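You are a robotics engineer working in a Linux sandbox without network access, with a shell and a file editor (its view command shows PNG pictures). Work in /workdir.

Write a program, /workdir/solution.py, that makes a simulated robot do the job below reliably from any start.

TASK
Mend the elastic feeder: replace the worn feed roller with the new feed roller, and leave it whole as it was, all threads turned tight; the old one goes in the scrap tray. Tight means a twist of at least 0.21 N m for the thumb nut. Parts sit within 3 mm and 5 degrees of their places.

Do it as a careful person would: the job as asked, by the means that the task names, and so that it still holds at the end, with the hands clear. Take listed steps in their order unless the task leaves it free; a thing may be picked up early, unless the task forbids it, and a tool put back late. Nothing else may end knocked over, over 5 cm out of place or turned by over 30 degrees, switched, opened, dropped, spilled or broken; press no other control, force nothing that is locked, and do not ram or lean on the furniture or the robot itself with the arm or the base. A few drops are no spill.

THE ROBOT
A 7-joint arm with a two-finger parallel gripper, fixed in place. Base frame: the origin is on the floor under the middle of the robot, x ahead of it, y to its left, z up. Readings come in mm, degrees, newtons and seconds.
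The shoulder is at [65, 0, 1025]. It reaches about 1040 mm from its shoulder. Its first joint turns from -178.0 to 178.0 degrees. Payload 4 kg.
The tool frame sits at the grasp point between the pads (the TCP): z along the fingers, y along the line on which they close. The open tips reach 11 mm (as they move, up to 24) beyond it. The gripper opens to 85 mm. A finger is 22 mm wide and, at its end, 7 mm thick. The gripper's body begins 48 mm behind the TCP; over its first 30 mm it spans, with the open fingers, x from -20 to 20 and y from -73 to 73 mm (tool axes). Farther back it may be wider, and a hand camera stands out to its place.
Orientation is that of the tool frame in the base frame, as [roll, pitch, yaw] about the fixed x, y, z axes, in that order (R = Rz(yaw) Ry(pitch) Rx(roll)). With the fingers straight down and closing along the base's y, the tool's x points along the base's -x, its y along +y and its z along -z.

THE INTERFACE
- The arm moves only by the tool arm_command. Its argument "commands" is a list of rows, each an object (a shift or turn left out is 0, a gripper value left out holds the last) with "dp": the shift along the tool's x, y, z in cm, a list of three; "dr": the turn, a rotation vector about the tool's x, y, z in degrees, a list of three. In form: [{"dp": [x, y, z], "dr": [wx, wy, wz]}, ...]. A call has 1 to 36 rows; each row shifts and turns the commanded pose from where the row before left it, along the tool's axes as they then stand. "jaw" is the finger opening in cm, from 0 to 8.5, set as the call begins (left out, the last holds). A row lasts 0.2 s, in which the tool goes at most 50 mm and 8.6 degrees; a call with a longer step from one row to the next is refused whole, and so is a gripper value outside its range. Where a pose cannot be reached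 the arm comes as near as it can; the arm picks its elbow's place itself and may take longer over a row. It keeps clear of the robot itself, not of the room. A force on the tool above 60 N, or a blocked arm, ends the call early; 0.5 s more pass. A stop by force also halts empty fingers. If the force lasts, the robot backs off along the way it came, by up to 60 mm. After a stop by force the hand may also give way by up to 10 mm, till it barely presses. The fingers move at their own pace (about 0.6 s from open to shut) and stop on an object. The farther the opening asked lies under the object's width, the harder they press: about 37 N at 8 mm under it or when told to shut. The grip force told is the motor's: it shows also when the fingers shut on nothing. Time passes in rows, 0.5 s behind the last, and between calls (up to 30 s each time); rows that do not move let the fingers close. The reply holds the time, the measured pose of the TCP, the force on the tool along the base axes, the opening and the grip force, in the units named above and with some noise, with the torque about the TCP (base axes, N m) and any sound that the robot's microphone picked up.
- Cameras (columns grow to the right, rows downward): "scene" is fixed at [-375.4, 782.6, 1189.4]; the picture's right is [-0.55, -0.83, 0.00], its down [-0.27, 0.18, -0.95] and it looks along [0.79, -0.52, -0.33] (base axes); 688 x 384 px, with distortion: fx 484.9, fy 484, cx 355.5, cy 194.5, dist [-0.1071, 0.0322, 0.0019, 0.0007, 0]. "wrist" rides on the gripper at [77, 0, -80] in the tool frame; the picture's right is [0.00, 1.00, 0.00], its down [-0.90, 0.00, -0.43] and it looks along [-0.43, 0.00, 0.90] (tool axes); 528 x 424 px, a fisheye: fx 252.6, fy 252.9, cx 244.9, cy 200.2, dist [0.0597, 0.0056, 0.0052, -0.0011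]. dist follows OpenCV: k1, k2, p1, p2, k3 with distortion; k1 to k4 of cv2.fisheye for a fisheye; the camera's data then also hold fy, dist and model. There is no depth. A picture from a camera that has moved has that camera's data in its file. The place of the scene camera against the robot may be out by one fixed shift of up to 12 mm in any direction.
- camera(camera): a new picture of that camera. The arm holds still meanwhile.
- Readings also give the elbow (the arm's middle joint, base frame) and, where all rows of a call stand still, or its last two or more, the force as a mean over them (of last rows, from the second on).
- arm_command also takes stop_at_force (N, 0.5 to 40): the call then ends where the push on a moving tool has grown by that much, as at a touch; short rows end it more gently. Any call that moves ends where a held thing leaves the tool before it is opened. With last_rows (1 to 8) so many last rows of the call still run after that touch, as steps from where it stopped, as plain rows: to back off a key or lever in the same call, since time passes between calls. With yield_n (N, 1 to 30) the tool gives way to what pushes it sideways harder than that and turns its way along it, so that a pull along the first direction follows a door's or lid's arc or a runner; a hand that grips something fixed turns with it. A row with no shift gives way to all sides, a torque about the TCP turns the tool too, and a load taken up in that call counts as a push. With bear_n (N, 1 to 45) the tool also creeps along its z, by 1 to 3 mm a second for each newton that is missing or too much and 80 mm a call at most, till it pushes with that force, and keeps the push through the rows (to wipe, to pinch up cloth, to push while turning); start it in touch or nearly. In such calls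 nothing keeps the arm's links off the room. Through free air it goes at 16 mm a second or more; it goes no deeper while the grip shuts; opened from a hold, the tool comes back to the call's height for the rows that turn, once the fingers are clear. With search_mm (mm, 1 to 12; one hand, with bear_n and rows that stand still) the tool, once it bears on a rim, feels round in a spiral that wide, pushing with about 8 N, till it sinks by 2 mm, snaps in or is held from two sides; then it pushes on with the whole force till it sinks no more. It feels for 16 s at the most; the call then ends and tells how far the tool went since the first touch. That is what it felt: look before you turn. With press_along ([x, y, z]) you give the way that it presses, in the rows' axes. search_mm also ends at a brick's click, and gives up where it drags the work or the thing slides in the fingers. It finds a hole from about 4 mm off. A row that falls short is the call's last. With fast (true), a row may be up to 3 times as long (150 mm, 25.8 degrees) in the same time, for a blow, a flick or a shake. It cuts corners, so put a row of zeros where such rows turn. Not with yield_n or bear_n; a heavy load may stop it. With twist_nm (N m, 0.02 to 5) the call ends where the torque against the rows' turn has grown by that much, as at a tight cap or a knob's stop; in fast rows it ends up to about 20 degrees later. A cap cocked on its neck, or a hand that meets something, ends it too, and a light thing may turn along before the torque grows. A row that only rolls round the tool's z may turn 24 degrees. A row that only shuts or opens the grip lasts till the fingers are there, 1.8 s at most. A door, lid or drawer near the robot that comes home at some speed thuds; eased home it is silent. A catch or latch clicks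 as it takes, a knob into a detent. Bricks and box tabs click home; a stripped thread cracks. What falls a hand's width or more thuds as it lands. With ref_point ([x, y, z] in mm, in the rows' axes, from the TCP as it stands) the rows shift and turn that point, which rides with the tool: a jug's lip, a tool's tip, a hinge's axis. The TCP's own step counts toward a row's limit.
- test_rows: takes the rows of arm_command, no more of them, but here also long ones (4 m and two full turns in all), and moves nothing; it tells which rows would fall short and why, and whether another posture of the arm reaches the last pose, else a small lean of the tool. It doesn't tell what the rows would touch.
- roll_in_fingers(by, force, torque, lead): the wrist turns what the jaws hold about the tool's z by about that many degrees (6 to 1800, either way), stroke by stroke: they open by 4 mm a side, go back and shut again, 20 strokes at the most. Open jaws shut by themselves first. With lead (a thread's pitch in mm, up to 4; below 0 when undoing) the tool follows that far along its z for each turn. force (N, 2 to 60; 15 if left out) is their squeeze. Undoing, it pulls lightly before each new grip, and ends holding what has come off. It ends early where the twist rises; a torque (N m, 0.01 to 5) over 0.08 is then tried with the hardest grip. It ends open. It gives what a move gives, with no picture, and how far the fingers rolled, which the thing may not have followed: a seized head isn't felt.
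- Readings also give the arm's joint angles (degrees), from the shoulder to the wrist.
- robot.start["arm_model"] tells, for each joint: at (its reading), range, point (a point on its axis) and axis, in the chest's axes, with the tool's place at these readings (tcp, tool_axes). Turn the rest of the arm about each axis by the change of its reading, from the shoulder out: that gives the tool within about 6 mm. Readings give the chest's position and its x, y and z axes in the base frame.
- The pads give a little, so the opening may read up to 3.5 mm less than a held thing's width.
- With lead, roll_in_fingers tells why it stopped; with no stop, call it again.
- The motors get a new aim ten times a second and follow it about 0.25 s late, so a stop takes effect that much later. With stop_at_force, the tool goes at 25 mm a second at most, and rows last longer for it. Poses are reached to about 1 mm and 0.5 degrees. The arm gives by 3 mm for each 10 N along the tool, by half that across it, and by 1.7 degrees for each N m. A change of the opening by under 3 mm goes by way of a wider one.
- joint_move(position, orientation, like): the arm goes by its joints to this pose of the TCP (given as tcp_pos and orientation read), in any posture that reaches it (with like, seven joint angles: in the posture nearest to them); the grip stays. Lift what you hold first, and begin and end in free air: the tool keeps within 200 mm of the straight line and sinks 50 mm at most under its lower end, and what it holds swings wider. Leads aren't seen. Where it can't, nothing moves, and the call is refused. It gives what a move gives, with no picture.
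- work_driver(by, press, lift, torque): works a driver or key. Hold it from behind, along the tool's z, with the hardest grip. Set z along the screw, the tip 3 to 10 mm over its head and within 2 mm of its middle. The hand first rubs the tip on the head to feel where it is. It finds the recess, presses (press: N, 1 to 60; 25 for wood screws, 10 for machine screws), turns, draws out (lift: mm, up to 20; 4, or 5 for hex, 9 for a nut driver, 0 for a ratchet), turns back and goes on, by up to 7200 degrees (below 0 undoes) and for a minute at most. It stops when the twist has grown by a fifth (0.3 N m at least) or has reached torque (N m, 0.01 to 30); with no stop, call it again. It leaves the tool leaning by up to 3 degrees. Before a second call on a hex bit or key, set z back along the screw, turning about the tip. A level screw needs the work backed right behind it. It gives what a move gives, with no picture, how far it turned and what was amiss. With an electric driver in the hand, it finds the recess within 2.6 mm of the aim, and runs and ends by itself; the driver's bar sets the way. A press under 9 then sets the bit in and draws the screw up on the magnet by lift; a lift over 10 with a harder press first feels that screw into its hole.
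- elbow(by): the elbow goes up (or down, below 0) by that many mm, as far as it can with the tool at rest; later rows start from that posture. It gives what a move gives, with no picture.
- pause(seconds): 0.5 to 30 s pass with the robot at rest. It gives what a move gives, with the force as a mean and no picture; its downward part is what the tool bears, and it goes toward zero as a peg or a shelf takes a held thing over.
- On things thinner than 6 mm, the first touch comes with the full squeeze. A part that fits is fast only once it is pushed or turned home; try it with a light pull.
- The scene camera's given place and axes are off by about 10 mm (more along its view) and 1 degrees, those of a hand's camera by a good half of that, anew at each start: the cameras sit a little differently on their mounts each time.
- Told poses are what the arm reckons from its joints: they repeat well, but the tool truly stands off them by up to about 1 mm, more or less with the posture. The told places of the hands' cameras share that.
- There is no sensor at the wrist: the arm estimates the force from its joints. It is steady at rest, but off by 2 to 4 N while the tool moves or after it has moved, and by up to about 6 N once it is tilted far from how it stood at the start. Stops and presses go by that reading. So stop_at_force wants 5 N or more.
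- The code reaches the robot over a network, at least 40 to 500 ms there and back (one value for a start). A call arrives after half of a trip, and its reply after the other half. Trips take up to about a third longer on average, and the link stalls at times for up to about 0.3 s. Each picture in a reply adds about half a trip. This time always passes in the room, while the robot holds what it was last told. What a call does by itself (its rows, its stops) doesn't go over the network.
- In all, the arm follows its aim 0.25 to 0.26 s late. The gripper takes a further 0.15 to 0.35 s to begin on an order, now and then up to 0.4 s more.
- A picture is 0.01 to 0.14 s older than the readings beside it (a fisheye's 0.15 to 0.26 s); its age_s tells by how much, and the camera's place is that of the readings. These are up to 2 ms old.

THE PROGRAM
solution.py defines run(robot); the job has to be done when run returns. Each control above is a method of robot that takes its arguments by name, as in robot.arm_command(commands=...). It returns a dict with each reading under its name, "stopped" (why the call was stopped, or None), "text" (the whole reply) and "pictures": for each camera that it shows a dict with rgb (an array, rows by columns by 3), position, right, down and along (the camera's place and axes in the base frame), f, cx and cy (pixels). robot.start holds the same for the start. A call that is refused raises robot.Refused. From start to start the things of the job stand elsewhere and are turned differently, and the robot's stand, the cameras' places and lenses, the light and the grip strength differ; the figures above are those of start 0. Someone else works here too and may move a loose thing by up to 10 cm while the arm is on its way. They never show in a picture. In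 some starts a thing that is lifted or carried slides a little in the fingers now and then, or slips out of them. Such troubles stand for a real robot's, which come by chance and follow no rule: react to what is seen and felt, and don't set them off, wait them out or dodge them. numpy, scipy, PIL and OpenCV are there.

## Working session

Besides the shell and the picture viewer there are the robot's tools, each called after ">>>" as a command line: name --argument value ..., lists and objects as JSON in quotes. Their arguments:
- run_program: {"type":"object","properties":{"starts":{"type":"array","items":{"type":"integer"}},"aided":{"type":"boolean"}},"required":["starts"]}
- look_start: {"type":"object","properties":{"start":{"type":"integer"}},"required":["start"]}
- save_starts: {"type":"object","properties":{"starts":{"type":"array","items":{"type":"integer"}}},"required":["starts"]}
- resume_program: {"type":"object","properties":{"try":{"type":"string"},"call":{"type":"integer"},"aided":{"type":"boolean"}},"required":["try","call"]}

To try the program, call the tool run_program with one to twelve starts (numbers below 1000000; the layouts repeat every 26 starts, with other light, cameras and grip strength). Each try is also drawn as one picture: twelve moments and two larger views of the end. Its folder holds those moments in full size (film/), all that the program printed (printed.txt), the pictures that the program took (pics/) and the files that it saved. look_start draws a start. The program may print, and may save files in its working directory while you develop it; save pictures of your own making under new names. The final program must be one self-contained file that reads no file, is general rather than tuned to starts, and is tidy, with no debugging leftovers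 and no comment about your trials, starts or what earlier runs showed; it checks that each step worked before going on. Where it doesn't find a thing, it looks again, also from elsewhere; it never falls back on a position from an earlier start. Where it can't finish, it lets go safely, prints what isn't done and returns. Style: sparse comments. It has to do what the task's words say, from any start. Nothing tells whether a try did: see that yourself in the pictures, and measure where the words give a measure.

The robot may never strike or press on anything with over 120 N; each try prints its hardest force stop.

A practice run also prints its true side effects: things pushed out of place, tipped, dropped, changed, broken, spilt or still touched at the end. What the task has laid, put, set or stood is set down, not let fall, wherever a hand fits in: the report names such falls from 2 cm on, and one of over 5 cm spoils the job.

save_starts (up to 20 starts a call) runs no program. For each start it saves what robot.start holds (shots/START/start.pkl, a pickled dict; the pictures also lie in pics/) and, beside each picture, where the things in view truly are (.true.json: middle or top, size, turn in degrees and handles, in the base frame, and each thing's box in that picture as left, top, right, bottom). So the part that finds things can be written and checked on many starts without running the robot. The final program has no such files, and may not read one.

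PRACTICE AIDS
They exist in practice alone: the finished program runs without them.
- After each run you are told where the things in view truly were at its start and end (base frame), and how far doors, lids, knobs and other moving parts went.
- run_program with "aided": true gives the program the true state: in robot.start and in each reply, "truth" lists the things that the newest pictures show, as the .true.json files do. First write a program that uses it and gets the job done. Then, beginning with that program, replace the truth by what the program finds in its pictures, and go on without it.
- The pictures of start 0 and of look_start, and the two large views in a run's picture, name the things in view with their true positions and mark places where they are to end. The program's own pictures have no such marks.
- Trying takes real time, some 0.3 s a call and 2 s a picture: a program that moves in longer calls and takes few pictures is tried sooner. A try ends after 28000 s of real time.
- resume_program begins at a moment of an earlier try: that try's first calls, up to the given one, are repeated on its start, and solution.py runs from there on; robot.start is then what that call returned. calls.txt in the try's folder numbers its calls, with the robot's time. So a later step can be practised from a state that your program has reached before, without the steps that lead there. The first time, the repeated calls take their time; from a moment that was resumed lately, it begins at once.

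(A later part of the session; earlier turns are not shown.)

```bash
cd /workdir && cat dev/harness.py && cat dev/x_tumble.py && wc -l src/*.py && ls runs | tail -20
```

```text
# ======== development harness
import pickle as _pk, sys as _sys, time as _time, traceback as _tb, os as _os
_D = open('dbg.txt', 'w'); _L = open('calls.pkl', 'wb'); _T0 = _time.time()
np.set_printoptions(precision=1, suppress=True, linewidth=250)
def dbg(*a): print(*a, file=_D, flush=True)
class Spy:
    def __init__(s, robot, replay=None):
        s.robot, s.Refused, s.n, s.truth, s.old, s.t = robot, robot.Refused, 0, None, [], 0
        s.start = robot.start
        if replay:
            with open(replay[0], 'rb') as f: s.old = [_pk.load(f) for _ in range(replay[1] + 1)]
            s.start = s.old.pop(0)['reply']
        _pk.dump(dict(name='start', reply=s.start), _L)
    def __getattr__(s, name):
        def call(**kw):
            s.n += 1
            who = [f.name for f in _tb.extract_stack()[:-1] if f.name[0] not in '<_' and f.name not in ('run', 'go', 'w', 'repeat', 'step', 'transfer', 'call')][-3:]
            if s.old:
                e = s.old.pop(0); r = e['reply']
                if e['name'] != name: dbg('REPLAY MISMATCH', e['name'], name)
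            else: r = getattr(s.robot, name)(**kw)
            if r.get('truth') and name == 'camera': s.truth = r['truth']
            J = globals().get('JOB')
            st = dict(tool=J.arm.tool, mount=J.arm.mount, width=J.arm.width, feeder=J.feeder.pose, parts=[(p.rise, p.place) for p in J.feeder.parts], held=J.held and J.feeder.parts.index(J.held), grasp=J.grasp) if J and name == 'camera' else None
            _pk.dump(dict(name=name, kw=kw, reply=r, who=who, state=st), _L); _L.flush()
            if name == 'camera': dbg('%3d' % s.n, 'pic', '/'.join(who))
            else:
                o = ' '.join('%s=%s' % (k, len(v) if k == 'commands' else np.round(v, 2)) for k, v in kw.items() if k not in ('like', 'orientation', 'position', 'press_along'))
                x = {k: v for k, v in r.items() if k not in ('stopped', 'text', 'time', 'tcp_pos', 'orientation', 'wrist_force', 'ft_torque', 'gripper_width', 'grip_force', 'joint angles', 'elbow', 'chest position', 'chest axes', 'truth', 'pictures', 'mean force') and 'joints allow' not in k and 'stopped' not in k}
                dbg('%3d' % s.n, '%.0f' % r['time'], '/'.join(who), o.replace('commands', 'n').replace('stop_at_force', 'sf'), r['tcp_pos'], r['orientation'], 'F', r['wrist_force'], 'w', r['gripper_width'], 'j7 %.0f' % r['joint angles'][6], (r['stopped'] or '')[:120], x or '', 'OOR' if 'out of reach' in r['text'] else '')
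            return r
        return call
_best_of = best_of; LASTQ = [0]
def best_of(found):
    r = _best_of(found); LASTQ[0] = r[1]; return r
def _truth(name, place):
    name = name.replace('new ', '')
    l = [t for t in SPY.truth or [] if t['name'] == name and 'centre' in t]
    if not l: return ''
    t = min(l, key=lambda t: norm(np.array(t['centre']) - place[:3, 3]))
    return 'true %s err %s yaw %s/%.1f tilt %s' % (t['centre'], place[:3, 3] + place[:3, 2] * t['size'][2] / 2 - t['centre'] if t['tilt'] < 2 else '-', t['yaw'], yaw_of(place), t['tilt'])
def _wrap(owner, name, after):
    f = getattr(owner, name) if owner else globals()[name]
    def w(*a, **k):
        t = _time.time(); r = f(*a, **k); s = after(r, *a)
        if s is not None: dbg('     #', name, s, '(%.0fs)' % (_time.time() - t) if _time.time() - t > 3 else '')
        return r
    setattr(owner, name, w) if owner else globals().__setitem__(name, w)
_wrap(Job, 'recognise', lambda r, j, v, p: '%s q%.2f %s' % (p.name, LASTQ[0], 'NONE' if r is None else '%s %s' % (r[:3, 3], _truth(p.name, r))))
_wrap(Job, 'seek', lambda r, j, p, *a: '%s q%.2f %s' % (p.name, LASTQ[0], 'NONE' if r is None else '%s %s' % (r[:3, 3], _truth(p.name, r))))
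_wrap(Job, 'see_grasp', lambda r, j, v: '%s q%.2f off %s rot %s %s' % (j.held.name, LASTQ[0], j.grasp[:3, 3] - UP * j.held.kind.depth, turn_of(DOWN @ j.grasp), _truth(j.held.name, v.tool @ j.grasp)))
_wrap(Job, 'track', lambda r, j, v: '%s q%.2f %s %.1f %s' % (r, j.feeder.fit(v, j.feeder.pose, j.in_hand())[1], j.feeder.pose[:3, 3], yaw_of(j.feeder.pose), _truth('elastic feeder base', j.feeder.pose)))
_wrap(Job, 'lower', lambda r, j, t: 'left %.1f' % r)
_wrap(Job, 'hand_yaw', lambda r, j, p: None if p.rise is not None else '%s %.0f (was %s) az %.0f' % (p.name, r, p.hand_yaw, azimuth(p.place[:3, 3])))
_wrap(Bench, 'passable', lambda r, *a: None if r else 'NO')
_wrap(Bench, 'spot', lambda r, b, k, *a: '%s %.0f cost %.0f' % (r[:3, 3], yaw_of(r), -LASTQ[0]))
_wrap(None, 'fit_mount', lambda r, a, f, *x: 'q%.2f mount %s feeder %s %.1f %s' % (r, a.mount[:3, 3], f.pose[:3, 3], yaw_of(f.pose), _truth('elastic feeder base', f.pose)))
_wrap(None, 'sight_feeder', lambda r, *a: 'q%.2f %s' % (r[1], None if r[0] is None else r[0][:3, 3]))
_wrap(None, 'mat_azimuth', lambda r, *a: '%.0f' % r)
_init = Job.__init__
def _job_init(s, robot):
    global JOB
    _init(s, robot); JOB = s
Job.__init__ = _job_init
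_steps = Job.steps
def _job_steps(s):
    def logged(name, f):
        def w():
            dbg('=====', name, 'real %.0f' % (_time.time() - _T0)); f()
            if f == s.prepare: _pk.dump((s.bench.level, s.bench.grid[0, 0], s.bench.free, s.bench.outline, s.feeder.pose, s.feeder.new.place, s.tray.place), open('bench.pkl', 'wb'))
        return w
    return [(n, logged(n, f)) for n, f in EDIT(s, _steps(s))]
Job.steps = _job_steps
_print = print
def print(*a, **k):
    _print(*a, **k)
    if 'file' not in k: _print('!!!!!', *a, file=_D, flush=True)
_run = run
REPLAY = None
def EDIT(job, steps): return steps
def run(robot):
    global SPY
    SPY = Spy(robot, REPLAY)
    try: _run(SPY)
    except Exception: dbg(_tb.format_exc()); raise
def shots(job, part, tag):
    p = part.place[:3, 3]; yaw = part.hand_yaw if abs(wrap(part.hand_yaw - azimuth(p))) < 100 else azimuth(p)
    for off, above in ((0, 0), (0, 80), (60, 30), (-60, 30)):
        job.travel(p + heading(yaw + 90) * off + np.array([12, -9, 0]), yaw, above); job.arm.look()
    dbg('     # SHOTS', tag, part.name, SPY.n - 6, [(t['centre'], t['tilt'], t['yaw']) for t in SPY.truth if 'centre' in t and gap(t['centre'], p) < 40])
def tumble(job, part):
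    job.locate(part); job.pick(part)
    spot = job.parking_spot(part, LEANS); job.travel(spot[:3, 3], yaw_of(spot)); job.look()
    job.set_down(spot[:3, 3], yaw_of(spot)); job.quarter_turn(part, False); job.release(part.kind.width)
    shots(job, part, 'edge')
    part.tilt = 90.; part.place = upright(part.place[:3, 3] + UP * (part.kind.width - part.kind.height) / 2, part.hand_yaw)
    job.pick(part); job.park(part); shots(job, part, 'flipped')
    job.travel(part.place[:3, 3], part.hand_yaw); job.arm.move(hand(part.place[:3, 3] + UP * (part.kind.depth + 35), part.hand_yaw)); job.arm.look()
    part.tilt = 180.; job.pick(part); job.arm.look(); job.park(part); shots(job, part, 'upright')
    job.travel(part.place[:3, 3], part.hand_yaw); job.arm.move(hand(part.place[:3, 3] + UP * (part.kind.depth + 35), part.hand_yaw)); job.arm.look()
def EDIT(job, steps):
    f = job.feeder
    def T(p):
        def w():
            try: tumble(job, p)
            except Mishap as e: print('EXP', e); job.recover()
        return 'tumble ' + p.name, w
    return [steps[0], T(f.new), T(f.wheel), T(f.nuts[0]), steps[3], steps[4], T(f.gears[0])]
  167 src/a_geometry.py
  252 src/b_vision.py
   89 src/c_feeder.py
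  133 src/d_bench.py
  133 src/e_arm.py
  121 src/f_setup.py
  505 src/g_job.py
 1400 total
015_start52
015_start54
015_start55
015_start58
015_start59
015_start61
015_start62
015_start63
015_start65
016_start66
016_start67
016_start68
016_start70
016_start72
016_start73
016_start74
016_start75
016_start76
017_start2
017_start31
```

```bash
cd /workdir && cat src/a_geometry.py src/b_vision.py src/c_feeder.py
```

```text
"""Replaces the worn feed roller of the elastic feeder. Lengths in mm, angles in degrees."""
from functools import partial

import cv2
import numpy as np
from scipy import ndimage
from scipy.optimize import least_squares
from scipy.spatial.transform import Rotation

UP = np.array([0.0, 0.0, 1.0])
inv = np.linalg.inv
norm = np.linalg.norm

SHOULDER = np.array([60.0, 0.0, 1025.0])
ARM_LENGTH, HAND_LENGTH = 735.0, 309.5
REACH = 705.0           # from the shoulder's axis, with the fingers straight down
DOWN = np.diag([1.0, -1.0, -1.0, 1.0])


class Failed(Exception):
    """The job cannot be finished."""


class Mishap(Exception):
    """A step went wrong and may be tried again."""


# ---------------------------------------------------------------- poses (4 x 4)

def pose(shift=(0, 0, 0), turn=(0, 0, 0)):
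    m = np.eye(4)
    m[:3, :3] = Rotation.from_rotvec(turn, degrees=True).as_matrix()
    m[:3, 3] = shift
    return m


def upright(place, yaw):
    return pose(place, (0, 0, yaw))


def apply(m, points):
    return points @ m[:3, :3].T + m[:3, 3]


def turn_of(m):
    return Rotation.from_matrix(m[:3, :3]).as_rotvec(degrees=True)


def yaw_of(m):
    return np.degrees(np.arctan2(m[1, 0], m[0, 0]))


def tilt_of(m):
    return np.degrees(np.arccos(min(1.0, abs(m[2, 2]))))


def wrap(angle, period=360):
    return (angle + period / 2) % period - period / 2


def heading(angle):
    return np.array([np.cos(np.radians(angle)), np.sin(np.radians(angle)), 0.0])


def gap(a, b):
    return np.hypot(a[0] - b[0], a[1] - b[1])


def azimuth(place):
    return np.degrees(np.arctan2(place[..., 1] - SHOULDER[1], place[..., 0] - SHOULDER[0]))


def finger_reach(opening):
    return np.interp(opening, [0, 30, 40, 52.5, 65, 85], [24.3, 23.9, 22.8, 20.8, 18.1, 11.3])


# ---------------------------------------------------------------- shapes
# An edge is an array of (point, tangent); a solid is (centre, half sizes, is it round).

def ring(radius, z, u=0.0, count=None):
    a = np.linspace(0, 2 * np.pi, count or max(20, int(radius * 2.4)), endpoint=False)
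    c, s, o = np.cos(a), np.sin(a), 0 * a
    return np.stack([np.c_[u + radius * c, radius * s, o + z], np.c_[-s, c, o]], 1)


def rim(a, b, z, corner, v=0.0):
    sides = []
    for s in (-1, 1):
        sides += [[(x, v + s * b, z), (-s, 0, 0)] for x in np.linspace(corner - a, a - corner, int(a / 2))]
        sides += [[(s * a, v + y, z), (0, s, 0)] for y in np.linspace(corner - b, b - corner, int(b / 1.5))]
    return np.array(sides, float)


def teeth(z):
    return np.concatenate([ring(21.7, z, count=48)[::2], ring(19.3, z, count=48)[1::2]])


def rod(radius, low, high, u=0.0):
    return np.array([u, 0, (low + high) / 2]), np.array([radius, radius, (high - low) / 2]), True


def block(low, high):
    return np.add(low, high) / 2, np.abs(np.subtract(high, low)) / 2, False


def hand_solids(opening):
    y, tip = opening / 2, finger_reach(opening)
    solids = [block((-22, -45, -100), (22, 45, -53))]
    for s in (-1, 1):
        solids += [block((-12.5, s * (y - 0.7), tip - 42), (12.5, s * (y + 10), tip + 1.5)),
                   block((-15, s * (y + 4), tip - 50), (15, s * (y + 24), tip - 26)),
                   block((-19, s * max(y - 8, 14), -60), (19, s * 80, tip - 43))]
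    return solids


def hidden(points, eye, solids):
    """Which points lie behind one of the solids, seen from the eye."""
    ray = eye - points
    ray[np.abs(ray) < 1e-6] = 1e-6
    out = np.zeros(len(points), bool)
    for centre, half, is_round in solids:
        p = points - centre
        t0, t1 = (-half - p) / ray, (half - p) / ray
        enter, leave = np.minimum(t0, t1).max(1), np.maximum(t0, t1).min(1)
        if is_round:
            a, b = (ray[:, :2] ** 2).sum(1), (p[:, :2] * ray[:, :2]).sum(1)
            root = np.sqrt(np.maximum(b * b - a * ((p[:, :2] ** 2).sum(1) - half[0] ** 2), 0))
            enter, leave = np.maximum(enter, (-b - root) / a), np.minimum(leave, (-b + root) / a)
        out |= np.minimum(leave, 1) > np.maximum(enter, 0) + 1e-6
    return out


class Kind:
    """A flat-topped thing, with its origin in the middle of its underside.

    top: the edges of its top face, the outline first; foot: the outline of its underside;
    bite: how far above its underside the finger tips hold it; pitch: the turn that leaves it alike.
    """

    def __init__(self, size, colour, top, foot=None, bite=1.5, pitch=None):
        self.length, self.width, self.height = size
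        self.round = self.length == self.width
        self.colour, self.top, self.foot, self.pitch = colour, top, foot, pitch
        half = np.array([self.length / 2 + 1, self.width / 2 + 1, self.height / 2 - 0.6])
        self.solids = [(UP * self.height / 2, half, self.round)]
        self.depth = bite + finger_reach(self.width)


def plate(colour, post_hole):
    holes = np.concatenate([ring(post_hole if abs(u) > 50 else 4.6, 8, u) for u in (-78, -20.5, 20.5, 78)])
    return Kind((190, 52, 8), colour, [rim(95, 26, 8, 7), holes], rim(95, 26, 0, 7), 1.0, 180)


def roller(colour):
    return Kind((40, 40, 30), colour, [ring(19.75, 30), ring(10.7, 30.6), ring(4.3, 30)], bite=17.0)


WHEEL = Kind((44, 44, 18), 'red', [ring(21.7, 18), ring(4.4, 18)], ring(21.3, 2.3, count=52), 2.0)
NUT = Kind((30, 30, 15), 'brass', [ring(15, 14.9), ring(4.35, 14.8)], ring(14.6, 0, count=36), 2.0)
GEAR = Kind((40, 40, 12), 'pale', [teeth(12), ring(4.15, 12)], pitch=15)
TOP_PLATE, BEARING_PLATE = plate('green', 4.6), plate('pale', 7.2)
NEW_ROLLER, WORN_ROLLER, PINCH_ROLLER = roller('black'), roller('brown'), roller('red')
BASE = Kind((200, 112, 16), 'green', [rim(99.9, 55.8, 15.7, 4), rim(85.3, 9.15, 16.2, 2, -43)],
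            rim(99.9, 55.8, 0.8, 4), pitch=360)
TRAY = Kind((120, 100, 32), 'yellow', [rim(60, 50, 32, 9)], rim(60, 50, 0, 9), pitch=180)
SHAFTS = [rod(4, 16, 101, -20.5), rod(4, 16, 79, 20.5)] + [
    rod(r, 16, z, u) for u in (-78, 78) for r, z in ((12, 50), (7, 73), (4, 96))]


# ---------------------------------------------------------------- vision

def tints(rgb):
    rgb = rgb + 6.0
    return np.log(rgb[..., 0] / rgb[..., 1]), np.log(rgb[..., 2] / rgb[..., 1]), rgb.max(-1)


def balanced(rgb):
    """The picture without its colour cast, judged by the blue mat."""
    red, blue, light = tints(cv2.GaussianBlur(rgb, (0, 0), 1.5)[::3, ::3])
    mat = (red < -0.12) & (blue - red > 0.25) & (light > 40)
    if mat.mean() < 0.04:
        return rgb
    cast = np.clip([np.median(red[mat]) + 0.46, 0, np.median(blue[mat]) - 0.15], -0.15, 0.15)
    return rgb * np.exp(-cast).astype(np.float32)


class View:
    """A picture, with the camera's pose and the hand that stands in it."""

    def __init__(self, picture, camera, tool=None, opening=85.0):
        self.picture, self.camera, self.tool, self.opening = picture, camera, tool, opening
        self.rgb = balanced(cv2.GaussianBlur(picture['rgb'].astype(np.float32), (0, 0), 0.7))

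    def project(self, points, camera=None):
        pic, k = self.picture, self.picture['dist']
        q = apply(inv(self.camera if camera is None else camera), points)
        if pic.get('model') == 'fisheye':
            r = np.hypot(q[..., 0], q[..., 1]) + 1e-9
            t = np.arctan2(r, q[..., 2])
            scale = t * np.polyval([k[3], k[2], k[1], k[0], 1], t * t) / r
            x, y, inside = q[..., 0] * scale, q[..., 1] * scale, t < 1.12
        else:
            depth = np.maximum(q[..., 2], 1e-3)
            a, b = q[..., 0] / depth, q[..., 1] / depth
            r2 = np.minimum(a * a + b * b, 2)
            scale = np.polyval([k[4], k[1], k[0], 1], r2)
            x = a * scale + 2 * k[2] * a * b + k[3] * (r2 + 2 * a * a)
            y = b * scale + 2 * k[3] * a * b + k[2] * (r2 + 2 * b * b)
            inside = r2 < 1.2
        uv = np.stack([pic['f'] * x + pic['cx'], pic.get('fy', pic['f']) * y + pic['cy']], -1)
        uv[~inside] = -1000
        return uv

    def sees(self, points, bodies=()):
        """Which points are in the picture and not behind the hand or the (pose, solids) given."""
        flat = points.reshape(-1, 3)
        uv = self.project(flat)
        seen = ((uv > 3) & (uv < np.array(self.rgb.shape[1::-1]) - 4)).all(1)
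        if self.tool is not None:
            bodies = [*bodies, (self.tool, hand_solids(self.opening))]
        for m, solids in bodies:
            back = inv(m)
            seen[seen] = ~hidden(apply(back, flat[seen]), apply(back, self.camera[:3, 3]), solids)
        return seen.reshape(points.shape[:-1])

    def edges_of(self, kind, place, bodies=()):
        """The kind's edges that show at this place, in its own frame, with the number of each one's group."""
        edges = [*kind.top, *([] if kind.foot is None else [kind.foot])]
        use = [np.ones(len(e), bool) for e in edges]
        if kind.foot is not None:
            ray = apply(inv(place), self.camera[:3, 3]) - kind.foot[:, 0]
            facing = (np.cross(kind.foot[:, 1], UP) * ray).sum(1)
            wall = kind.height * self.picture['f'] * facing / (ray * ray).sum(1)
            use[0], use[-1] = (wall < 0.5) | (wall > 3.5), wall >= 0.5
        group = np.concatenate([np.full(len(e), i) for i, e in enumerate(edges)])
        edges = np.concatenate(edges)
        use = np.concatenate(use) & self.sees(apply(place, edges[:, 0]), bodies)
        return edges[use], group[use]

    def sample(self, uv):
        return cv2.remap(self.rgb, uv.astype(np.float32), None, cv2.INTER_LINEAR)

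    def edge_shifts(self, uv, normal, reach):
        """For each point the step along its normal to the best edge near by, and its strength."""
        steps = np.arange(-reach - 1, reach + 1.1, 0.5)
        line = uv[:, None] + steps[:, None] * normal[:, None]
        along = normal[:, None, ::-1] * (1, -1)
        profile = sum(self.sample(line + t * along) for t in (-0.8, 0, 0.8)) / 3
        slope = norm(profile[:, 2:] - profile[:, :-2], axis=2)
        left, mid, right = slope[:, :-2], slope[:, 1:-1], slope[:, 2:]
        strength = mid / (profile[:, 2:-2].mean(2) + 30)
        strength = strength / np.hypot(strength, 0.15) * ((mid >= left) & (mid > right))
        best = np.argmax(strength * np.exp(-0.5 * (steps[2:-2] / reach) ** 2), 1)
        at = np.arange(len(uv)), best
        peak = 0.25 * (left[at] - right[at]) / np.minimum(left[at] - 2 * mid[at] + right[at], -1e-6)
        return steps[2:-2][best] + np.clip(peak, -0.25, 0.25), strength[at]


def colour_mask(rgb, colour):
    red, blue, light = tints(rgb)
    return {'mat': lambda: (red < -0.2) & (blue > 0.05) & (blue < 0.45) & (light > 40),
            'green': lambda: (red < -0.06) & (blue < 0.05) & (blue > -0.4),
            'red': lambda: red > 0.6,
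            'brass': lambda: (blue < -0.45) & (red > 0) & (red < 0.6),
            'yellow': lambda: (blue < -0.6) & (red > 0) & (red < 0.4),
            'pale': lambda: (red > -0.15) & (red < 0.3) & (blue > -0.4) & (blue < 0.2) & (light > 45),
            'brown': lambda: (red > -0.1) & (red < 0.45) & (blue > -0.5) & (blue < 0.15) & (light < 160),
            'black': lambda: (np.abs(red) < 0.3) & (np.abs(blue) < 0.3) & (light < 85)}[colour]()


def fit_edges(shots, model, spread, reaches, start=None):
    """Fits model edges to pictures.

    shots: (view, edges in the body's frame); model(x): a (camera, body) pair of poses for each
    shot; spread: how far each parameter may be from zero. Gives x and how well each edge was found.
    """
    spread = np.asarray(spread, float)
    x = np.zeros(len(spread)) if start is None else start

    def pixels(x, step=0.0):
        return [view.project(apply(body, edges[:, 0] + step * edges[:, 1]), camera)
                for (view, edges), (camera, body) in zip(shots, model(x))]

    for reach in reaches:
        found = []
        for (view, _), uv, ahead in zip(shots, pixels(x), pixels(x, 0.2)):
            normal = (ahead - uv)[:, ::-1] * (1, -1)
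            normal /= norm(normal, axis=1, keepdims=True) + 1e-9
            found.append((normal, *view.edge_shifts(uv, normal, reach)))
        normal, shift, strength = map(np.concatenate, zip(*found))
        uv = np.concatenate(pixels(x))
        slopes = np.stack([((np.concatenate(pixels(x + d)) - uv) * normal).sum(1) / 0.01
                           for d in 0.01 * np.eye(len(x))], 1).clip(-50, 50)
        step = np.zeros(len(x))
        for scale in np.geomspace(reach, max(0.6, reach / 4), 5):
            weight = 0.5 * strength ** 2 / (1 + ((shift - slopes @ step) / scale) ** 2) ** 2
            step = np.linalg.solve(slopes.T @ (weight[:, None] * slopes) + np.diag(spread ** -2),
                                   slopes.T @ (weight * shift) - x / spread ** 2)
        x = x + step
    return x, strength * np.exp(-0.5 * (shift - slopes @ step) ** 2)


def ground_grid(centre, span, step):
    g = np.arange(-span, span + step / 2, step)
    return np.dstack([*np.meshgrid(centre[0] + g, centre[1] + g, indexing='ij'), np.zeros((len(g), len(g)))])


def correlate(image, kernel):
    return cv2.filter2D(image.astype(np.float32), -1, kernel.astype(np.float32), borderType=cv2.BORDER_CONSTANT)


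def on_face(kind, x, y):
    if kind.round:
        r = np.hypot(x, y)
        return (r < kind.width / 2 - 2) & (r > (12 if kind.height > 25 else 6))
    inside = (np.abs(x) < kind.length / 2 - 2) & (np.abs(y) < kind.width / 2 - 2)
    return inside & (y > -33) if kind is BASE else inside


def face_maps(view, kind, grid, bodies):
    """The picture laid on a level grid: the grain of its edges (two maps) and the kind's colour."""
    flat = view.sample(view.project(grid))
    seen = cv2.resize(view.sees(grid[::3, ::3], bodies).astype(np.uint8), grid.shape[:2])
    seen = cv2.erode(seen, np.ones((3, 3)))
    dx, dy = (g / (flat.mean(2, keepdims=True) + 30) for g in np.gradient(flat, axis=(0, 1)))
    gain = seen / ((dx * dx + dy * dy).sum(2) + 0.06 ** 2)
    return (gain * (dx * dx - dy * dy).sum(2), gain * (2 * dx * dy).sum(2),
            colour_mask(flat, kind.colour) * seen + 0.5 * (1 - seen))


def face_score(maps, kind, place, half, step):
    grain = np.zeros((2, 2 * half + 1, 2 * half + 1))
    for edges in kind.top:
        tangent = edges[:, 1] @ place[:3, :3].T
        twice = 2 * np.arctan2(tangent[:, 1], tangent[:, 0])
        cell = tuple(np.round(apply(place, edges[:, 0])[:, :2] / step).astype(int).T + half)
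        for kernel, part in zip(grain, (np.cos(twice), np.sin(twice))):
            np.add.at(kernel, cell, -part / len(edges) / len(kind.top))
    local = apply(inv(place), ground_grid((0, 0), half * step, step))
    face = on_face(kind, local[..., 0], local[..., 1])
    edge = sum(correlate(m, cv2.GaussianBlur(k, (0, 0), 0.6)) for m, k in zip(maps, grain))
    return edge * correlate(maps[2], face / face.sum())


def matches(view, items, centre, span, yaws, bodies=(), count=3):
    """Upright poses, level with centre, where the top faces of the (kind, seat) items match the picture."""
    size = max(abs(seat[0, 3]) + np.hypot(kind.length, 0 if kind.round else kind.width) / 2 for kind, seat in items)
    step = float(np.clip(norm(view.camera[:3, 3] - centre) / 230, 0.6, 1.6)) * (1 if size < 30 else 1.5)
    half = int(size / step) + 5
    grid = ground_grid(centre, span + half * step, step) + UP * centre[2]
    maps = [face_maps(view, kind, grid + UP * (seat[2, 3] + kind.height), bodies) for kind, seat in items]
    best, best_yaw = np.zeros(grid.shape[:2]), np.zeros(grid.shape[:2])
    for yaw in yaws:
        score = np.mean([face_score(m, kind, upright((0, 0, 0), yaw) @ seat, half, step)
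                         for m, (kind, seat) in zip(maps, items)], 0)
        best_yaw[score > best] = yaw
        best = np.maximum(best, score)
    best[norm(grid - centre, axis=2) > span] = 0
    found = []
    while len(found) < count and best.max() > 0.08:
        cell = np.unravel_index(best.argmax(), best.shape)
        found.append(upright(grid[cell], best_yaw[cell]))
        best[norm(grid - grid[cell], axis=2) < 6] = 0
    return found


def colour_share(view, kind, place, bodies=()):
    face = ground_grid((0, 0), kind.length / 2, kind.width / 16).reshape(-1, 3) + UP * kind.height
    face = apply(place, face[on_face(kind, face[:, 0], face[:, 1])])
    face = face[view.sees(face, bodies)]
    return colour_mask(view.sample(view.project(face)[None]), kind.colour).mean() if len(face) > 9 else 0.0


def settle(view, kind, expected, spread, first, bodies):
    top = pose(UP * kind.height)

    def placed(x):
        return expected @ top @ pose(x[:3], x[3:]) @ inv(top)

    place = first
    offset = inv(expected @ top) @ place @ top
    x = np.r_[offset[:3, 3], turn_of(offset)]
    for reaches in ((3, 2), (2, 1.5, 1.5)):
        edges, group = view.edges_of(kind, place, bodies)
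        if len(edges) < 16:
            return place, 0.0
        x, found = fit_edges([(view, edges)], lambda x: [(view.camera, placed(x))], spread, reaches, x)
        place = placed(x)
    shares = [found[group == i].sum() / max((group == i).sum(), 0.4 * len(e)) for i, e in enumerate(kind.top)]
    return place, np.prod(shares) ** (1 / len(shares)) * colour_share(view, kind, place, bodies)


def refine(view, kind, expected, spread, first=None, bodies=()):
    """The pose near the expected one that fits best, starting at first, and how well it fits (0 to 1).

    spread: how far it may be off along x, y and z, and about x, y and z.
    """
    first = expected if first is None else first
    spread = [*spread[:5], 0.01 if kind.round else spread[5]]

    def at_phase(angle):
        turn = pose(turn=UP * angle)
        return settle(view, kind, expected @ turn, spread, first @ turn, bodies)

    if kind is not GEAR:
        return at_phase(0)
    wave = sum(at_phase(k * kind.pitch / 3)[1] * np.exp(2j * np.pi * k / 3) for k in range(3))
    return at_phase(np.angle(wave) / (2 * np.pi) * kind.pitch)


def sightings(view, kind, expected, span, swing=90, bodies=(), count=3):
    """Things of this kind that lie flat near the expected pose and level with it, as (pose, quality)."""
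    turns = [-5, 0, 5] if kind is GEAR else [0] if kind.round else np.arange(-swing, swing + 1, 3)
    firsts = matches(view, [(kind, np.eye(4))], expected[:3, 3], span, yaw_of(expected) + np.array(turns), bodies, count)
    return [refine(view, kind, first, (4, 4, 0.4, 0.3, 0.3, 4), bodies=bodies) for first in firsts]


def best_of(found):
    return max(found, key=lambda entry: entry[1], default=(None, 0.0))


# ---------------------------------------------------------------- the feeder

class Part:
    """On its shaft a part is rise above its seat; off it, rise is None and place is its pose.

    One that lies tipped by tilt, toward the x of its place, has the place that it would have if righted about its middle.
    """

    def __init__(self, name, kind, seat=None, rise=0.0):
        self.name, self.kind, self.seat, self.rise = name, kind, seat, rise
        self.place, self.tilt, self.hand_yaw, self.fell = None, 0.0, None, False

    @property
    def seated(self):
        return self.rise == 0


class Feeder:
    """Its frame has x along the plates and the origin on the bench, under the middle of the base."""

    def __init__(self):
        self.pose = None
        self.wheel = Part('hand wheel', WHEEL, pose((-20.5, 0, 81)))
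        self.nuts = [Part('thumb nut', NUT, pose((u, 0, 81))) for u in (-78, 78)]
        self.top = Part('top plate', TOP_PLATE, pose((0, 0, 73)))
        self.gears = [Part('gear', GEAR, upright((u, 0, 58), yaw)) for u, yaw in ((-20.5, 0), (20.5, 7.5))]
        self.bearing = Part('bearing plate', BEARING_PLATE, pose((0, 0, 50)))
        self.worn = Part('worn feed roller', WORN_ROLLER, pose((-20.5, 0, 16)))
        self.new = Part('new feed roller', NEW_ROLLER, pose((-20.5, 0, 16)), None)
        self.stack = [self.wheel, *self.nuts, self.top, *self.gears, self.bearing]
        self.parts = [*self.stack, self.worn, self.new]

    def items(self):
        fixed = [(BASE, np.eye(4)), (PINCH_ROLLER, pose((20.5, 0, 16)))]
        return fixed + [(part.kind, part.seat) for part in self.parts if part.seated]

    def bodies(self, at, without=None):
        return [(at, SHAFTS)] + [(at @ seat, kind.solids) for kind, seat in self.items() if seat is not without]

    def place_of(self, part):
        return part.place if part.rise is None else self.pose @ part.seat @ pose(UP * part.rise)

    def record(self, part, place):
        part.place, part.rise = place, None
        if part.seat is not None:
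            offset = inv(self.pose @ part.seat) @ place
            if norm(offset[:2, 3]) < 2.5 and (part.kind.round or abs(wrap(yaw_of(offset), 180)) < 3):
                part.rise = offset[2, 3] if offset[2, 3] > 2.5 else 0.0

    def shelves(self, point=None):
        """The heights of the bench, the base and the plates; with a point, of those under it."""
        u, v, _ = (0, 0, 0) if point is None else np.abs(apply(inv(self.pose), point))
        return [0.0] + [seat[2, 3] + kind.height for kind, seat in self.items()
                        if not kind.round and u < kind.length / 2 and v < kind.width / 2]

    def edges(self, view, at, bodies=()):
        items, found = self.items(), []
        for kind, seat in items:
            if kind is not GEAR:
                others = [(at @ s, k.solids) for k, s in items if s is not seat]
                edges = view.edges_of(kind, at @ seat, [(at, SHAFTS), *others, *bodies])[0]
                edges[:, 0] += seat[:3, 3]
                found.append(edges)
        return np.concatenate(found)

    def fit(self, view, at, bodies=(), rise=0.01):
        """The pose near the one given that fits the picture best, and how well it fits (0 to 1)."""
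        for reaches in ((6, 4, 3), (2, 1.5, 1.5)):
            edges = self.edges(view, at, bodies)
            if len(edges) < 30:
                return at, 0.0
            x, found = fit_edges([(view, edges)], lambda x: [(view.camera, at @ upright(x[:3], x[3]))],
                                 [4, 4, rise, 2], reaches)
            at = at @ upright(x[:3], x[3])
        return at, agreement(edges, found)

    def search(self, view, centre, span, yaws, bodies=(), rise=0.01):
        items = self.items()
        plates = [seat[2, 3] for kind, seat in items if not kind.round and kind is not BASE]
        showing = [(kind, seat) for kind, seat in items if kind is BASE or seat[2, 3] >= max(plates, default=0)]
        return best_of(self.fit(view, at, bodies, rise) for at in matches(view, showing, centre, span, yaws, bodies))


def agreement(edges, found):
    """The share found of the lengthwise or of the crosswise edges, whichever is less."""
    weights = edges[:, 1, :2] ** 2
    return (found @ weights / np.maximum(weights.sum(0), 15)).min()
```

```bash
cd /workdir && cat src/d_bench.py src/e_arm.py src/f_setup.py
```

```text
# ---------------------------------------------------------------- room on the bench
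# Room is reckoned in discs about the tool: (x, y, radius, height over the bench).

LEANS = (35, -55)       # the hand's lean before and after a quarter turn of a part; its camera goes down first
LEANING_HAND = [(-220, 0, 50, 80), (-280, 0, 50, 115), (-160, 0, 50, 45), (-100, 0, 50, 25), (-45, 0, 65, 25),
                (60, 0, 55, 25), (125, 0, 45, 25), (170, 0, 50, 115)]


def hand_discs(width):
    discs = [(0, 0, 50, 80), (40, 0, 24, 45), (80, 0, 32, 80)]
    for s in (-1, 1):
        discs += [(0, s * (width / 2 + 10), 13, 5), (0, s * (width / 2 + 20), 16, 25), (0, s * 56, 24, 45)]
    return discs


def part_discs(kind, height=0):
    if kind.round:
        return [(0, 0, kind.width / 2, height)]
    r = kind.width / 4
    return [(x, y, r + 2, height) for x in np.linspace(r - kind.length / 2, kind.length / 2 - r, 8) for y in (-r, r)]


def extent(kind, place, extra=0.0):
    return place, kind.length / 2 + extra, kind.width / 2 + extra, kind.height


def depth_in(cells):
    """How deep each cell lies in the region, in cells; below zero outside it."""
    return ndimage.distance_transform_edt(cells) - ndimage.distance_transform_edt(~cells) + 0.5 - cells


def broad(cells, radius):
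    """What is left of a region without its parts narrower than the radius, with a margin."""
    return ndimage.distance_transform_edt(ndimage.distance_transform_edt(cells) <= radius) < radius + 4


def hull(cells):
    points = np.argwhere(cells)[:, ::-1].astype(np.int32)
    return cv2.fillConvexPoly(np.zeros(cells.shape, np.uint8), cv2.convexHull(points), 1) > 0


class Bench:
    """The space over the bench counts as free where a camera has seen the mat through it."""
    STEP, SPAN = 5.0, 800.0

    def __init__(self, centre, views):
        self.level = centre[2]
        self.grid = ground_grid(centre, self.SPAN, self.STEP) + UP * self.level
        self.radius = norm((self.grid - SHOULDER)[..., :2], axis=2)
        self.free = {height: np.zeros(self.radius.shape, bool) for height in (0, 5, 25, 45, 80, 115)}
        for view in views:
            mat = colour_mask(cv2.GaussianBlur(view.rgb, (0, 0), 1.3), 'mat').astype(np.uint8)
            mat, below = cv2.morphologyEx(mat, cv2.MORPH_OPEN, np.ones((3, 3))), False
            for height, free in self.free.items():
                points = self.grid + UP * height
                clear = cv2.remap(mat, view.project(points).astype(np.float32), None, cv2.INTER_NEAREST) > 0
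                clear[clear] = view.sees(points[clear])
                free |= clear | below
                below = free
        labels, _ = ndimage.label(ndimage.binary_opening(self.free[0]))
        mat = hull(labels == np.bincount(labels[labels > 0], minlength=2)[1:].argmax() + 1)
        self.inside = depth_in(mat) * self.STEP
        flat = ~broad(~self.free[0], 38 / self.STEP)    # small patches are prints on the mat
        self.printed = ~self.free[0] & flat
        aisle = hull(mat | (self.radius < 150)) & (self.inside < 10)
        for height, free in self.free.items():
            free[:] = free | aisle if height else free
            free |= flat & ~broad(~free, 38 / self.STEP)
        self.free[0] &= mat

    def read(self, chart, points):
        cells = (points - self.grid[0, 0])[..., :2].reshape(-1, 2) / self.STEP
        return ndimage.map_coordinates(chart, cells.T, order=1, mode='nearest').reshape(points.shape[:-1])

    def holds(self, point):
        return self.read(self.inside, point) > -25

    def under(self, place, length, width):
        local = apply(inv(place), self.grid)
        return (np.abs(local[..., 0]) < length) & (np.abs(local[..., 1]) < width)

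    def mark(self, thing, free):
        place, length, width, top = thing
        cells = self.under(place, length, width)
        self.printed[cells] = False
        for height, layer in self.free.items():
            if free or height < top:
                layer[cells & ((self.inside > 0) | (height > 0))] = free

    def room(self, things):
        """For each height the distance to the nearest obstacle, these things included."""
        taken = [(self.under(place, length, width), top) for place, length, width, top in things]
        return {height: depth_in(free & ~np.any([cells for cells, top in taken if top > height], 0)) * self.STEP
                for height, free in self.free.items()}

    def margins(self, room, points, yaw, discs):
        return np.array([self.read(room[height], points + heading(yaw) * x + heading(yaw + 90) * y) - radius
                         for x, y, radius, height in discs])

    def crowding(self, room, points, yaw, discs):
        """A cost, like a detour in mm, for discs that come close to obstacles."""
        margins = self.margins(room, points, yaw, discs) - [[8 * (disc[3] >= 80)] for disc in discs]
        return np.maximum(16 - margins.min(0), 0) ** 2 + 300 * np.maximum(4 - margins, 0).sum(0)

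    def spot(self, kind, things, near, yaw, leans=()):
        """A free place for a part and the hand round it, near the point given and turned about as given."""
        room = self.room(things)
        cells = (room[0] > 10) & (self.radius > 300) & (self.radius < REACH - 8)
        points = self.grid[cells]
        if not len(points):
            raise Failed('there is no room on the bench')
        way = self.read(room[115], np.linspace(near, points, 8)).min(0)
        cost = norm(points - near, axis=1) + 200 * (way < 115) + 2 * np.maximum(80 - self.inside[cells], 0)
        if kind.round:
            cost += 150 * (depth_in(self.printed)[cells] * self.STEP > -kind.width / 2)
        discs = [*hand_discs(kind.width), *part_discs(kind), *part_discs(kind, 115), *(LEANING_HAND if leans else [])]
        options = []
        for turn in range(-180, 180, 15):
            total = (cost + 0.3 * abs(turn) + self.crowding(room, points, yaw + turn, discs)
                     + 1e5 * (np.abs(wrap(yaw + turn - azimuth(points))) > 140))
            for lean in leans:
                wrist = apply(upright(UP * 30, yaw + turn) @ pose(turn=(0, lean, 0)), UP * HAND_LENGTH) + points
                span = norm(wrist - SHOULDER, axis=1)
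                total += 1e5 * ((span < 340) | (span > ARM_LENGTH - 35))
            options.append((upright(points[total.argmin()], yaw + turn), -total.min()))
        return best_of(options)[0]

    def passable(self, way, discs):
        room = self.room([])
        discs = [(0, 0, 50, 115), (0, -56, 24, 115), (0, 56, 24, 115), (80, 0, 32, 115), *discs]
        return all(self.margins(room, tool[None, :3, 3], yaw_of(tool), discs).min() > 0 for tool in way)


# ---------------------------------------------------------------- the arm

STILL = {'dp': [0, 0, 0], 'dr': [0, 0, 0]}


def hand(place, yaw, lean=0.0):
    """The tool with the fingers down, leaning outward as asked or as far as it takes to reach the place."""
    for angle in lean + np.array(sorted(np.arange(-20, 40, 0.5), key=abs)):
        tool = pose(place, np.cross(heading(azimuth(place)), UP) * angle) @ upright((0, 0, 0), yaw) @ DOWN
        if 255 < norm(apply(tool, -UP * HAND_LENGTH) - SHOULDER) < ARM_LENGTH - 6:
            return tool
    raise Failed('a place is out of reach')


def raised(tool, by):
    return pose(UP * by) @ tool


def tool_pose(reply):
    return pose(reply['tcp_pos'], Rotation.from_euler('xyz', reply['orientation'], degrees=True).as_rotvec(degrees=True))


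def camera_pose(picture):
    axes = np.array([picture['right'], picture['down'], picture['along']]).T
    return pose(picture['position'], Rotation.from_matrix(axes).as_rotvec(degrees=True))


class Arm:
    """Keeps track of the commanded pose (aim), on which all rows build."""

    def __init__(self, robot):
        self.robot, self.holding = robot, None
        self.note(robot.start, True)
        self.mount = inv(self.tool) @ camera_pose(robot.start['pictures']['wrist'])

    def note(self, reply, anew=False):
        self.reply, self.tool, self.width = reply, tool_pose(reply), reply['gripper_width']
        self.stopped, self.wrist = reply.get('stopped') or '', reply['joint angles'][6]
        anew = anew or any(words in reply.get('text', '') for words in ('now the measured one', 'out of reach'))
        lost = self.holding is not None and self.width < self.holding - 4
        if anew or lost:
            self.aim = self.tool
        if lost:
            self.holding = None
            raise Mishap('it slipped from the fingers')
        if 'left the tool' in self.stopped:
            raise Mishap('it slid in the fingers')
        return anew

    def look(self):
        picture = self.robot.camera(camera='wrist')['pictures']['wrist']
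        return View(picture, self.tool @ self.mount, self.tool, self.width)

    def way(self, target, step):
        """Poses from the aim to the target, turning the way round that the last joint allows."""
        start, origin = self.aim, np.zeros(3)
        sweep = azimuth(target[:3, 3]) - azimuth(start[:3, 3])
        swing = wrap(yaw_of(target) - yaw_of(start) - sweep + self.wrist) - self.wrist + sweep
        tip = turn_of(inv(upright(origin, swing) @ start) @ target)
        shift = target[:3, 3] - start[:3, 3]
        count = int(np.ceil(max(norm(shift) / step, (abs(swing) + norm(tip)) / 8.4, 1)))
        return [upright(start[:3, 3] + t * shift, t * swing) @ pose(turn=turn_of(start)) @ pose(turn=t * tip)
                for t in np.linspace(0, 1, count + 1)]

    def go(self, target, step=40.0, wait=0, rest=0, **options):
        """Straight to the target; tells whether the rows ran to their end."""
        way = self.way(target, step)
        moves = [inv(a) @ b for a, b in zip(way, way[1:])]
        rows = [{'dp': (m[:3, 3] / 10).tolist(), 'dr': turn_of(m).tolist()} for m in moves]
        rows, line = [STILL] * wait + rows + [STILL] * rest, target[:3, 3] - way[0][:3, 3]
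        for first in range(0, len(rows), 36):
            if self.note(self.robot.arm_command(commands=rows[first:first + 36], **options)):
                return False
            if self.stopped:
                share = np.clip((self.tool - way[0])[:3, 3] @ line / max(line @ line, 1e-6), 0, 1)
                self.aim = way[round(share * len(moves))].copy()
                self.aim[:3, 3] = way[0][:3, 3] + share * line
                return False
        self.aim = target
        return True

    def move(self, target, rest=2, **options):
        """Through free air, making sure that the tool arrives."""
        for _ in range(3):
            self.go(target, rest=rest, **options)
            error = inv(target) @ self.tool
            if norm(error[:3, 3]) < 1.4 and norm(turn_of(error)) < 0.7:
                return
            if norm(self.reply['wrist_force']) > 25 or 'force' in self.stopped:
                raise Mishap('the arm met something')
            self.aim = self.tool
        if norm(error[:3, 3]) > 5:
            raise Mishap('the arm did not get to its place')

    def swing(self, to):
        """By the joints, round the shoulder at its height, to a pose from which the camera looks over the bench."""
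        start = azimuth(self.tool[:3, 3])
        for angle in np.linspace(start, to, int(abs(to - start) / 75) + 2)[1:]:
            target = hand(SHOULDER + heading(angle) * 400, angle, 14)
            turn = Rotation.from_matrix(target[:3, :3]).as_euler('xyz', degrees=True)
            self.note(self.robot.joint_move(position=target[:3, 3].tolist(), orientation=turn.tolist(),
                                            like=[float(angle), 15, 0, 85, 0, 65, 0]))
            self.aim = target
        self.move(target)

    def jaws(self, opening):
        self.holding = None
        self.note(self.robot.arm_command(commands=[STILL], jaw=opening / 10))

    def grip(self, width):
        self.jaws(width - 9)
        if not width - 4 < self.width < width + 4:
            raise Mishap('the fingers did not close on it')
        self.holding = self.width

    def roll(self, angle, advance=0.0, **options):
        """Rolls about the fingers and goes along them, after a wait for the jaws."""
        count = int(np.ceil(abs(angle) / 23.9))
        rows = [STILL] * 3 + [{'dp': [0, 0, advance / count / 10], 'dr': [0, 0, angle / count]}] * count
        self.aim = self.aim @ pose(UP * advance, UP * angle)
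        reply = self.robot.arm_command(commands=rows, **options)
        self.note(reply, bool(reply['stopped']))

    def feel_down(self):
        """Feels round for the way in, then pushes down as far as it goes."""
        down = (-self.aim[2, :3]).tolist()
        self.note(self.robot.arm_command(commands=[STILL] * 2, bear_n=6, search_mm=4, press_along=down), True)

    def tighten(self, torque, lead):
        self.note(self.robot.roll_in_fingers(by=720, force=15, torque=torque, lead=lead), True)
        return 'rose to the torque' in self.stopped


# ---------------------------------------------------------------- getting to know the bench

USUAL_BENCH = 700.0     # only where the search for the bench's height begins
BESIDE_WHEEL = 32.0     # along the top plate, where the fingers have room


def mat_azimuth(picture):
    view = View(picture, camera_pose(picture))
    grid = ground_grid(SHOULDER, 1400, 10) + UP * USUAL_BENCH
    labels, count = ndimage.label(ndimage.binary_opening(colour_mask(view.sample(view.project(grid)), 'mat')))
    return azimuth(grid[labels == np.bincount(labels[labels > 0]).argmax()].mean(0)) if count else 0.0


def survey(arm, angles):
    """Wide views from these directions, from the height of the shoulder."""
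    if arm.aim[2, 3] < SHOULDER[2] - 10:
        arm.move(hand(np.r_[arm.aim[:2, 3], SHOULDER[2]], yaw_of(arm.aim)), rest=0)
    for angle in angles:
        arm.swing(float(np.clip(wrap(angle), -170, 170)))
        yield arm.look()


def sight_feeder(feeder, view, level):
    """Looks for the hand wheel, then for the whole feeder round it."""
    wheel = feeder.wheel.seat[2, 3]
    found = sightings(view, WHEEL, pose(np.r_[view.camera[:2, 3], level + wheel]), 480)
    places = [place[:3, 3] - UP * wheel for place, quality in sorted(found, key=lambda s: -s[1])[:2] if quality > 0.3]
    return best_of(feeder.search(view, place, 30, np.arange(0, 360, 4), rise=10) for place in places)


def find_feeder(arm, feeder, middle):
    """Sets the feeder's rough pose and gives the wide views taken."""
    side = np.sign(azimuth(arm.tool[:3, 3]) - middle) or 1
    views = []
    for turns in ((30, 0, -30), (-60, 60), (100, 140), (-100, -140)):
        new = list(survey(arm, middle + side * np.array(turns)))
        views += new
        for change in (0, -40, 40, -80, 80):
            for view in reversed(new):
                feeder.pose, quality = sight_feeder(feeder, view, USUAL_BENCH + change)
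                if quality > 0.48:
                    return views
    raise Failed('the feeder is not to be seen')


def along_feeder(feeder):
    """The turn from the feeder's yaw to that of a hand which closes across the plates."""
    return 180 * (abs(wrap(yaw_of(feeder.pose) - azimuth(feeder.pose[:3, 3]))) > 90)


def fit_mount(arm, feeder, views, seen):
    """Fits the camera's place on the hand and the feeder's pose to the views; gives the worst view's quality."""
    mount, start = arm.mount, feeder.pose
    corners = np.array([(u, v, z) for u in (-90, 90) for v, z in ((-56, 16), (56, 16), (0, 96))], float)
    targets = [view.project(apply(at, corners)) for view, at in zip(views, seen)]
    spread = np.array([8, 8, 8, 1, 1, 1, 20, 20, 0.01, 4])

    def model(x):
        return [(view.tool @ mount @ pose(x[:3], x[3:6]), start @ upright(x[6:9], x[9])) for view in views]

    def misfit(x):
        pixels = [view.project(apply(at, corners), camera) for view, (camera, at) in zip(views, model(x))]
        return np.r_[np.clip(np.ravel(pixels) - np.ravel(targets), -60, 60), x / spread]

    x = least_squares(misfit, np.zeros(10), loss='soft_l1', x_scale=spread).x
    for reaches in ((5, 4, 3), (2, 2, 1.5)):
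        shots = []
        for view, (camera, at) in zip(views, model(x)):
            view.camera = camera
            shots.append((view, feeder.edges(view, at)))
        x, found = fit_edges(shots, model, spread, reaches, x)
    arm.mount, feeder.pose = mount @ pose(x[:3], x[3:6]), start @ upright(x[6:9], x[9])
    for view in views:
        view.camera = view.tool @ arm.mount
    shares = np.split(found, np.cumsum([len(edges) for _, edges in shots]))
    return min(agreement(edges, share) for (_, edges), share in zip(shots, shares))


def close_views(arm, feeder):
    """Views of the feeder from several sides, and where it seems to be in each."""
    views, seen = [], []
    arm.move(hand(np.r_[feeder.pose[:2, 3], SHOULDER[2]], yaw_of(feeder.pose) + along_feeder(feeder)), rest=0)
    for back, aside, height, turn in ((40, 0, 230, 0), (0, 0, 165, -75), (20, 70, 190, 0), (20, -70, 190, 0), (0, 0, 165, 75)):
        facing = upright(feeder.pose[:3, 3], yaw_of(feeder.pose) + along_feeder(feeder) + turn)
        arm.move(hand(apply(facing, np.array([-back, aside, height])), yaw_of(facing)), rest=3)
        view = arm.look()
        at, quality = feeder.search(view, feeder.pose[:3, 3], 30, yaw_of(feeder.pose) + np.arange(-6, 7, 2), rise=10)
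        if quality < 0.45:
            at, quality = sight_feeder(feeder, view, feeder.pose[2, 3])
            views, seen = ([], []) if quality > 0.45 else (views, seen)
        if quality > 0.45:
            feeder.pose = at
            views.append(view)
            seen.append(at)
    return views, seen


def calibrate(arm, feeder):
    """Measures the camera's mount, the feeder's pose and, by a touch on the top plate, the bench's height."""
    for _ in range(3):
        views, seen = close_views(arm, feeder)
        if len(views) < 4 or fit_mount(arm, feeder, views, seen) < 0.42:
            continue
        plate = feeder.top.seat[2, 3] + TOP_PLATE.height + finger_reach(0)
        touch = hand(apply(feeder.pose, np.array([BESIDE_WHEEL, 0, plate])), yaw_of(feeder.pose) + along_feeder(feeder))
        arm.move(raised(touch, 55))
        if feeder.fit(arm.look(), feeder.pose)[1] < 0.42:
            arm.move(raised(touch, 80))
            continue
        reached = arm.go(raised(touch, -30), step=2.5, stop_at_force=6)
        error = arm.tool[2, 3] - touch[2, 3] + 0.4
        arm.move(raised(touch, 55 + max(error, 0)))
        if not reached and abs(error) < 25:
            arm.mount, feeder.pose = pose(-UP * error) @ arm.mount, raised(feeder.pose, error)
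            for view in views:
                view.camera = view.tool @ arm.mount
            fit_mount(arm, feeder, views, [feeder.pose] * len(views))
            return views
    raise Failed('the feeder cannot be measured')
```

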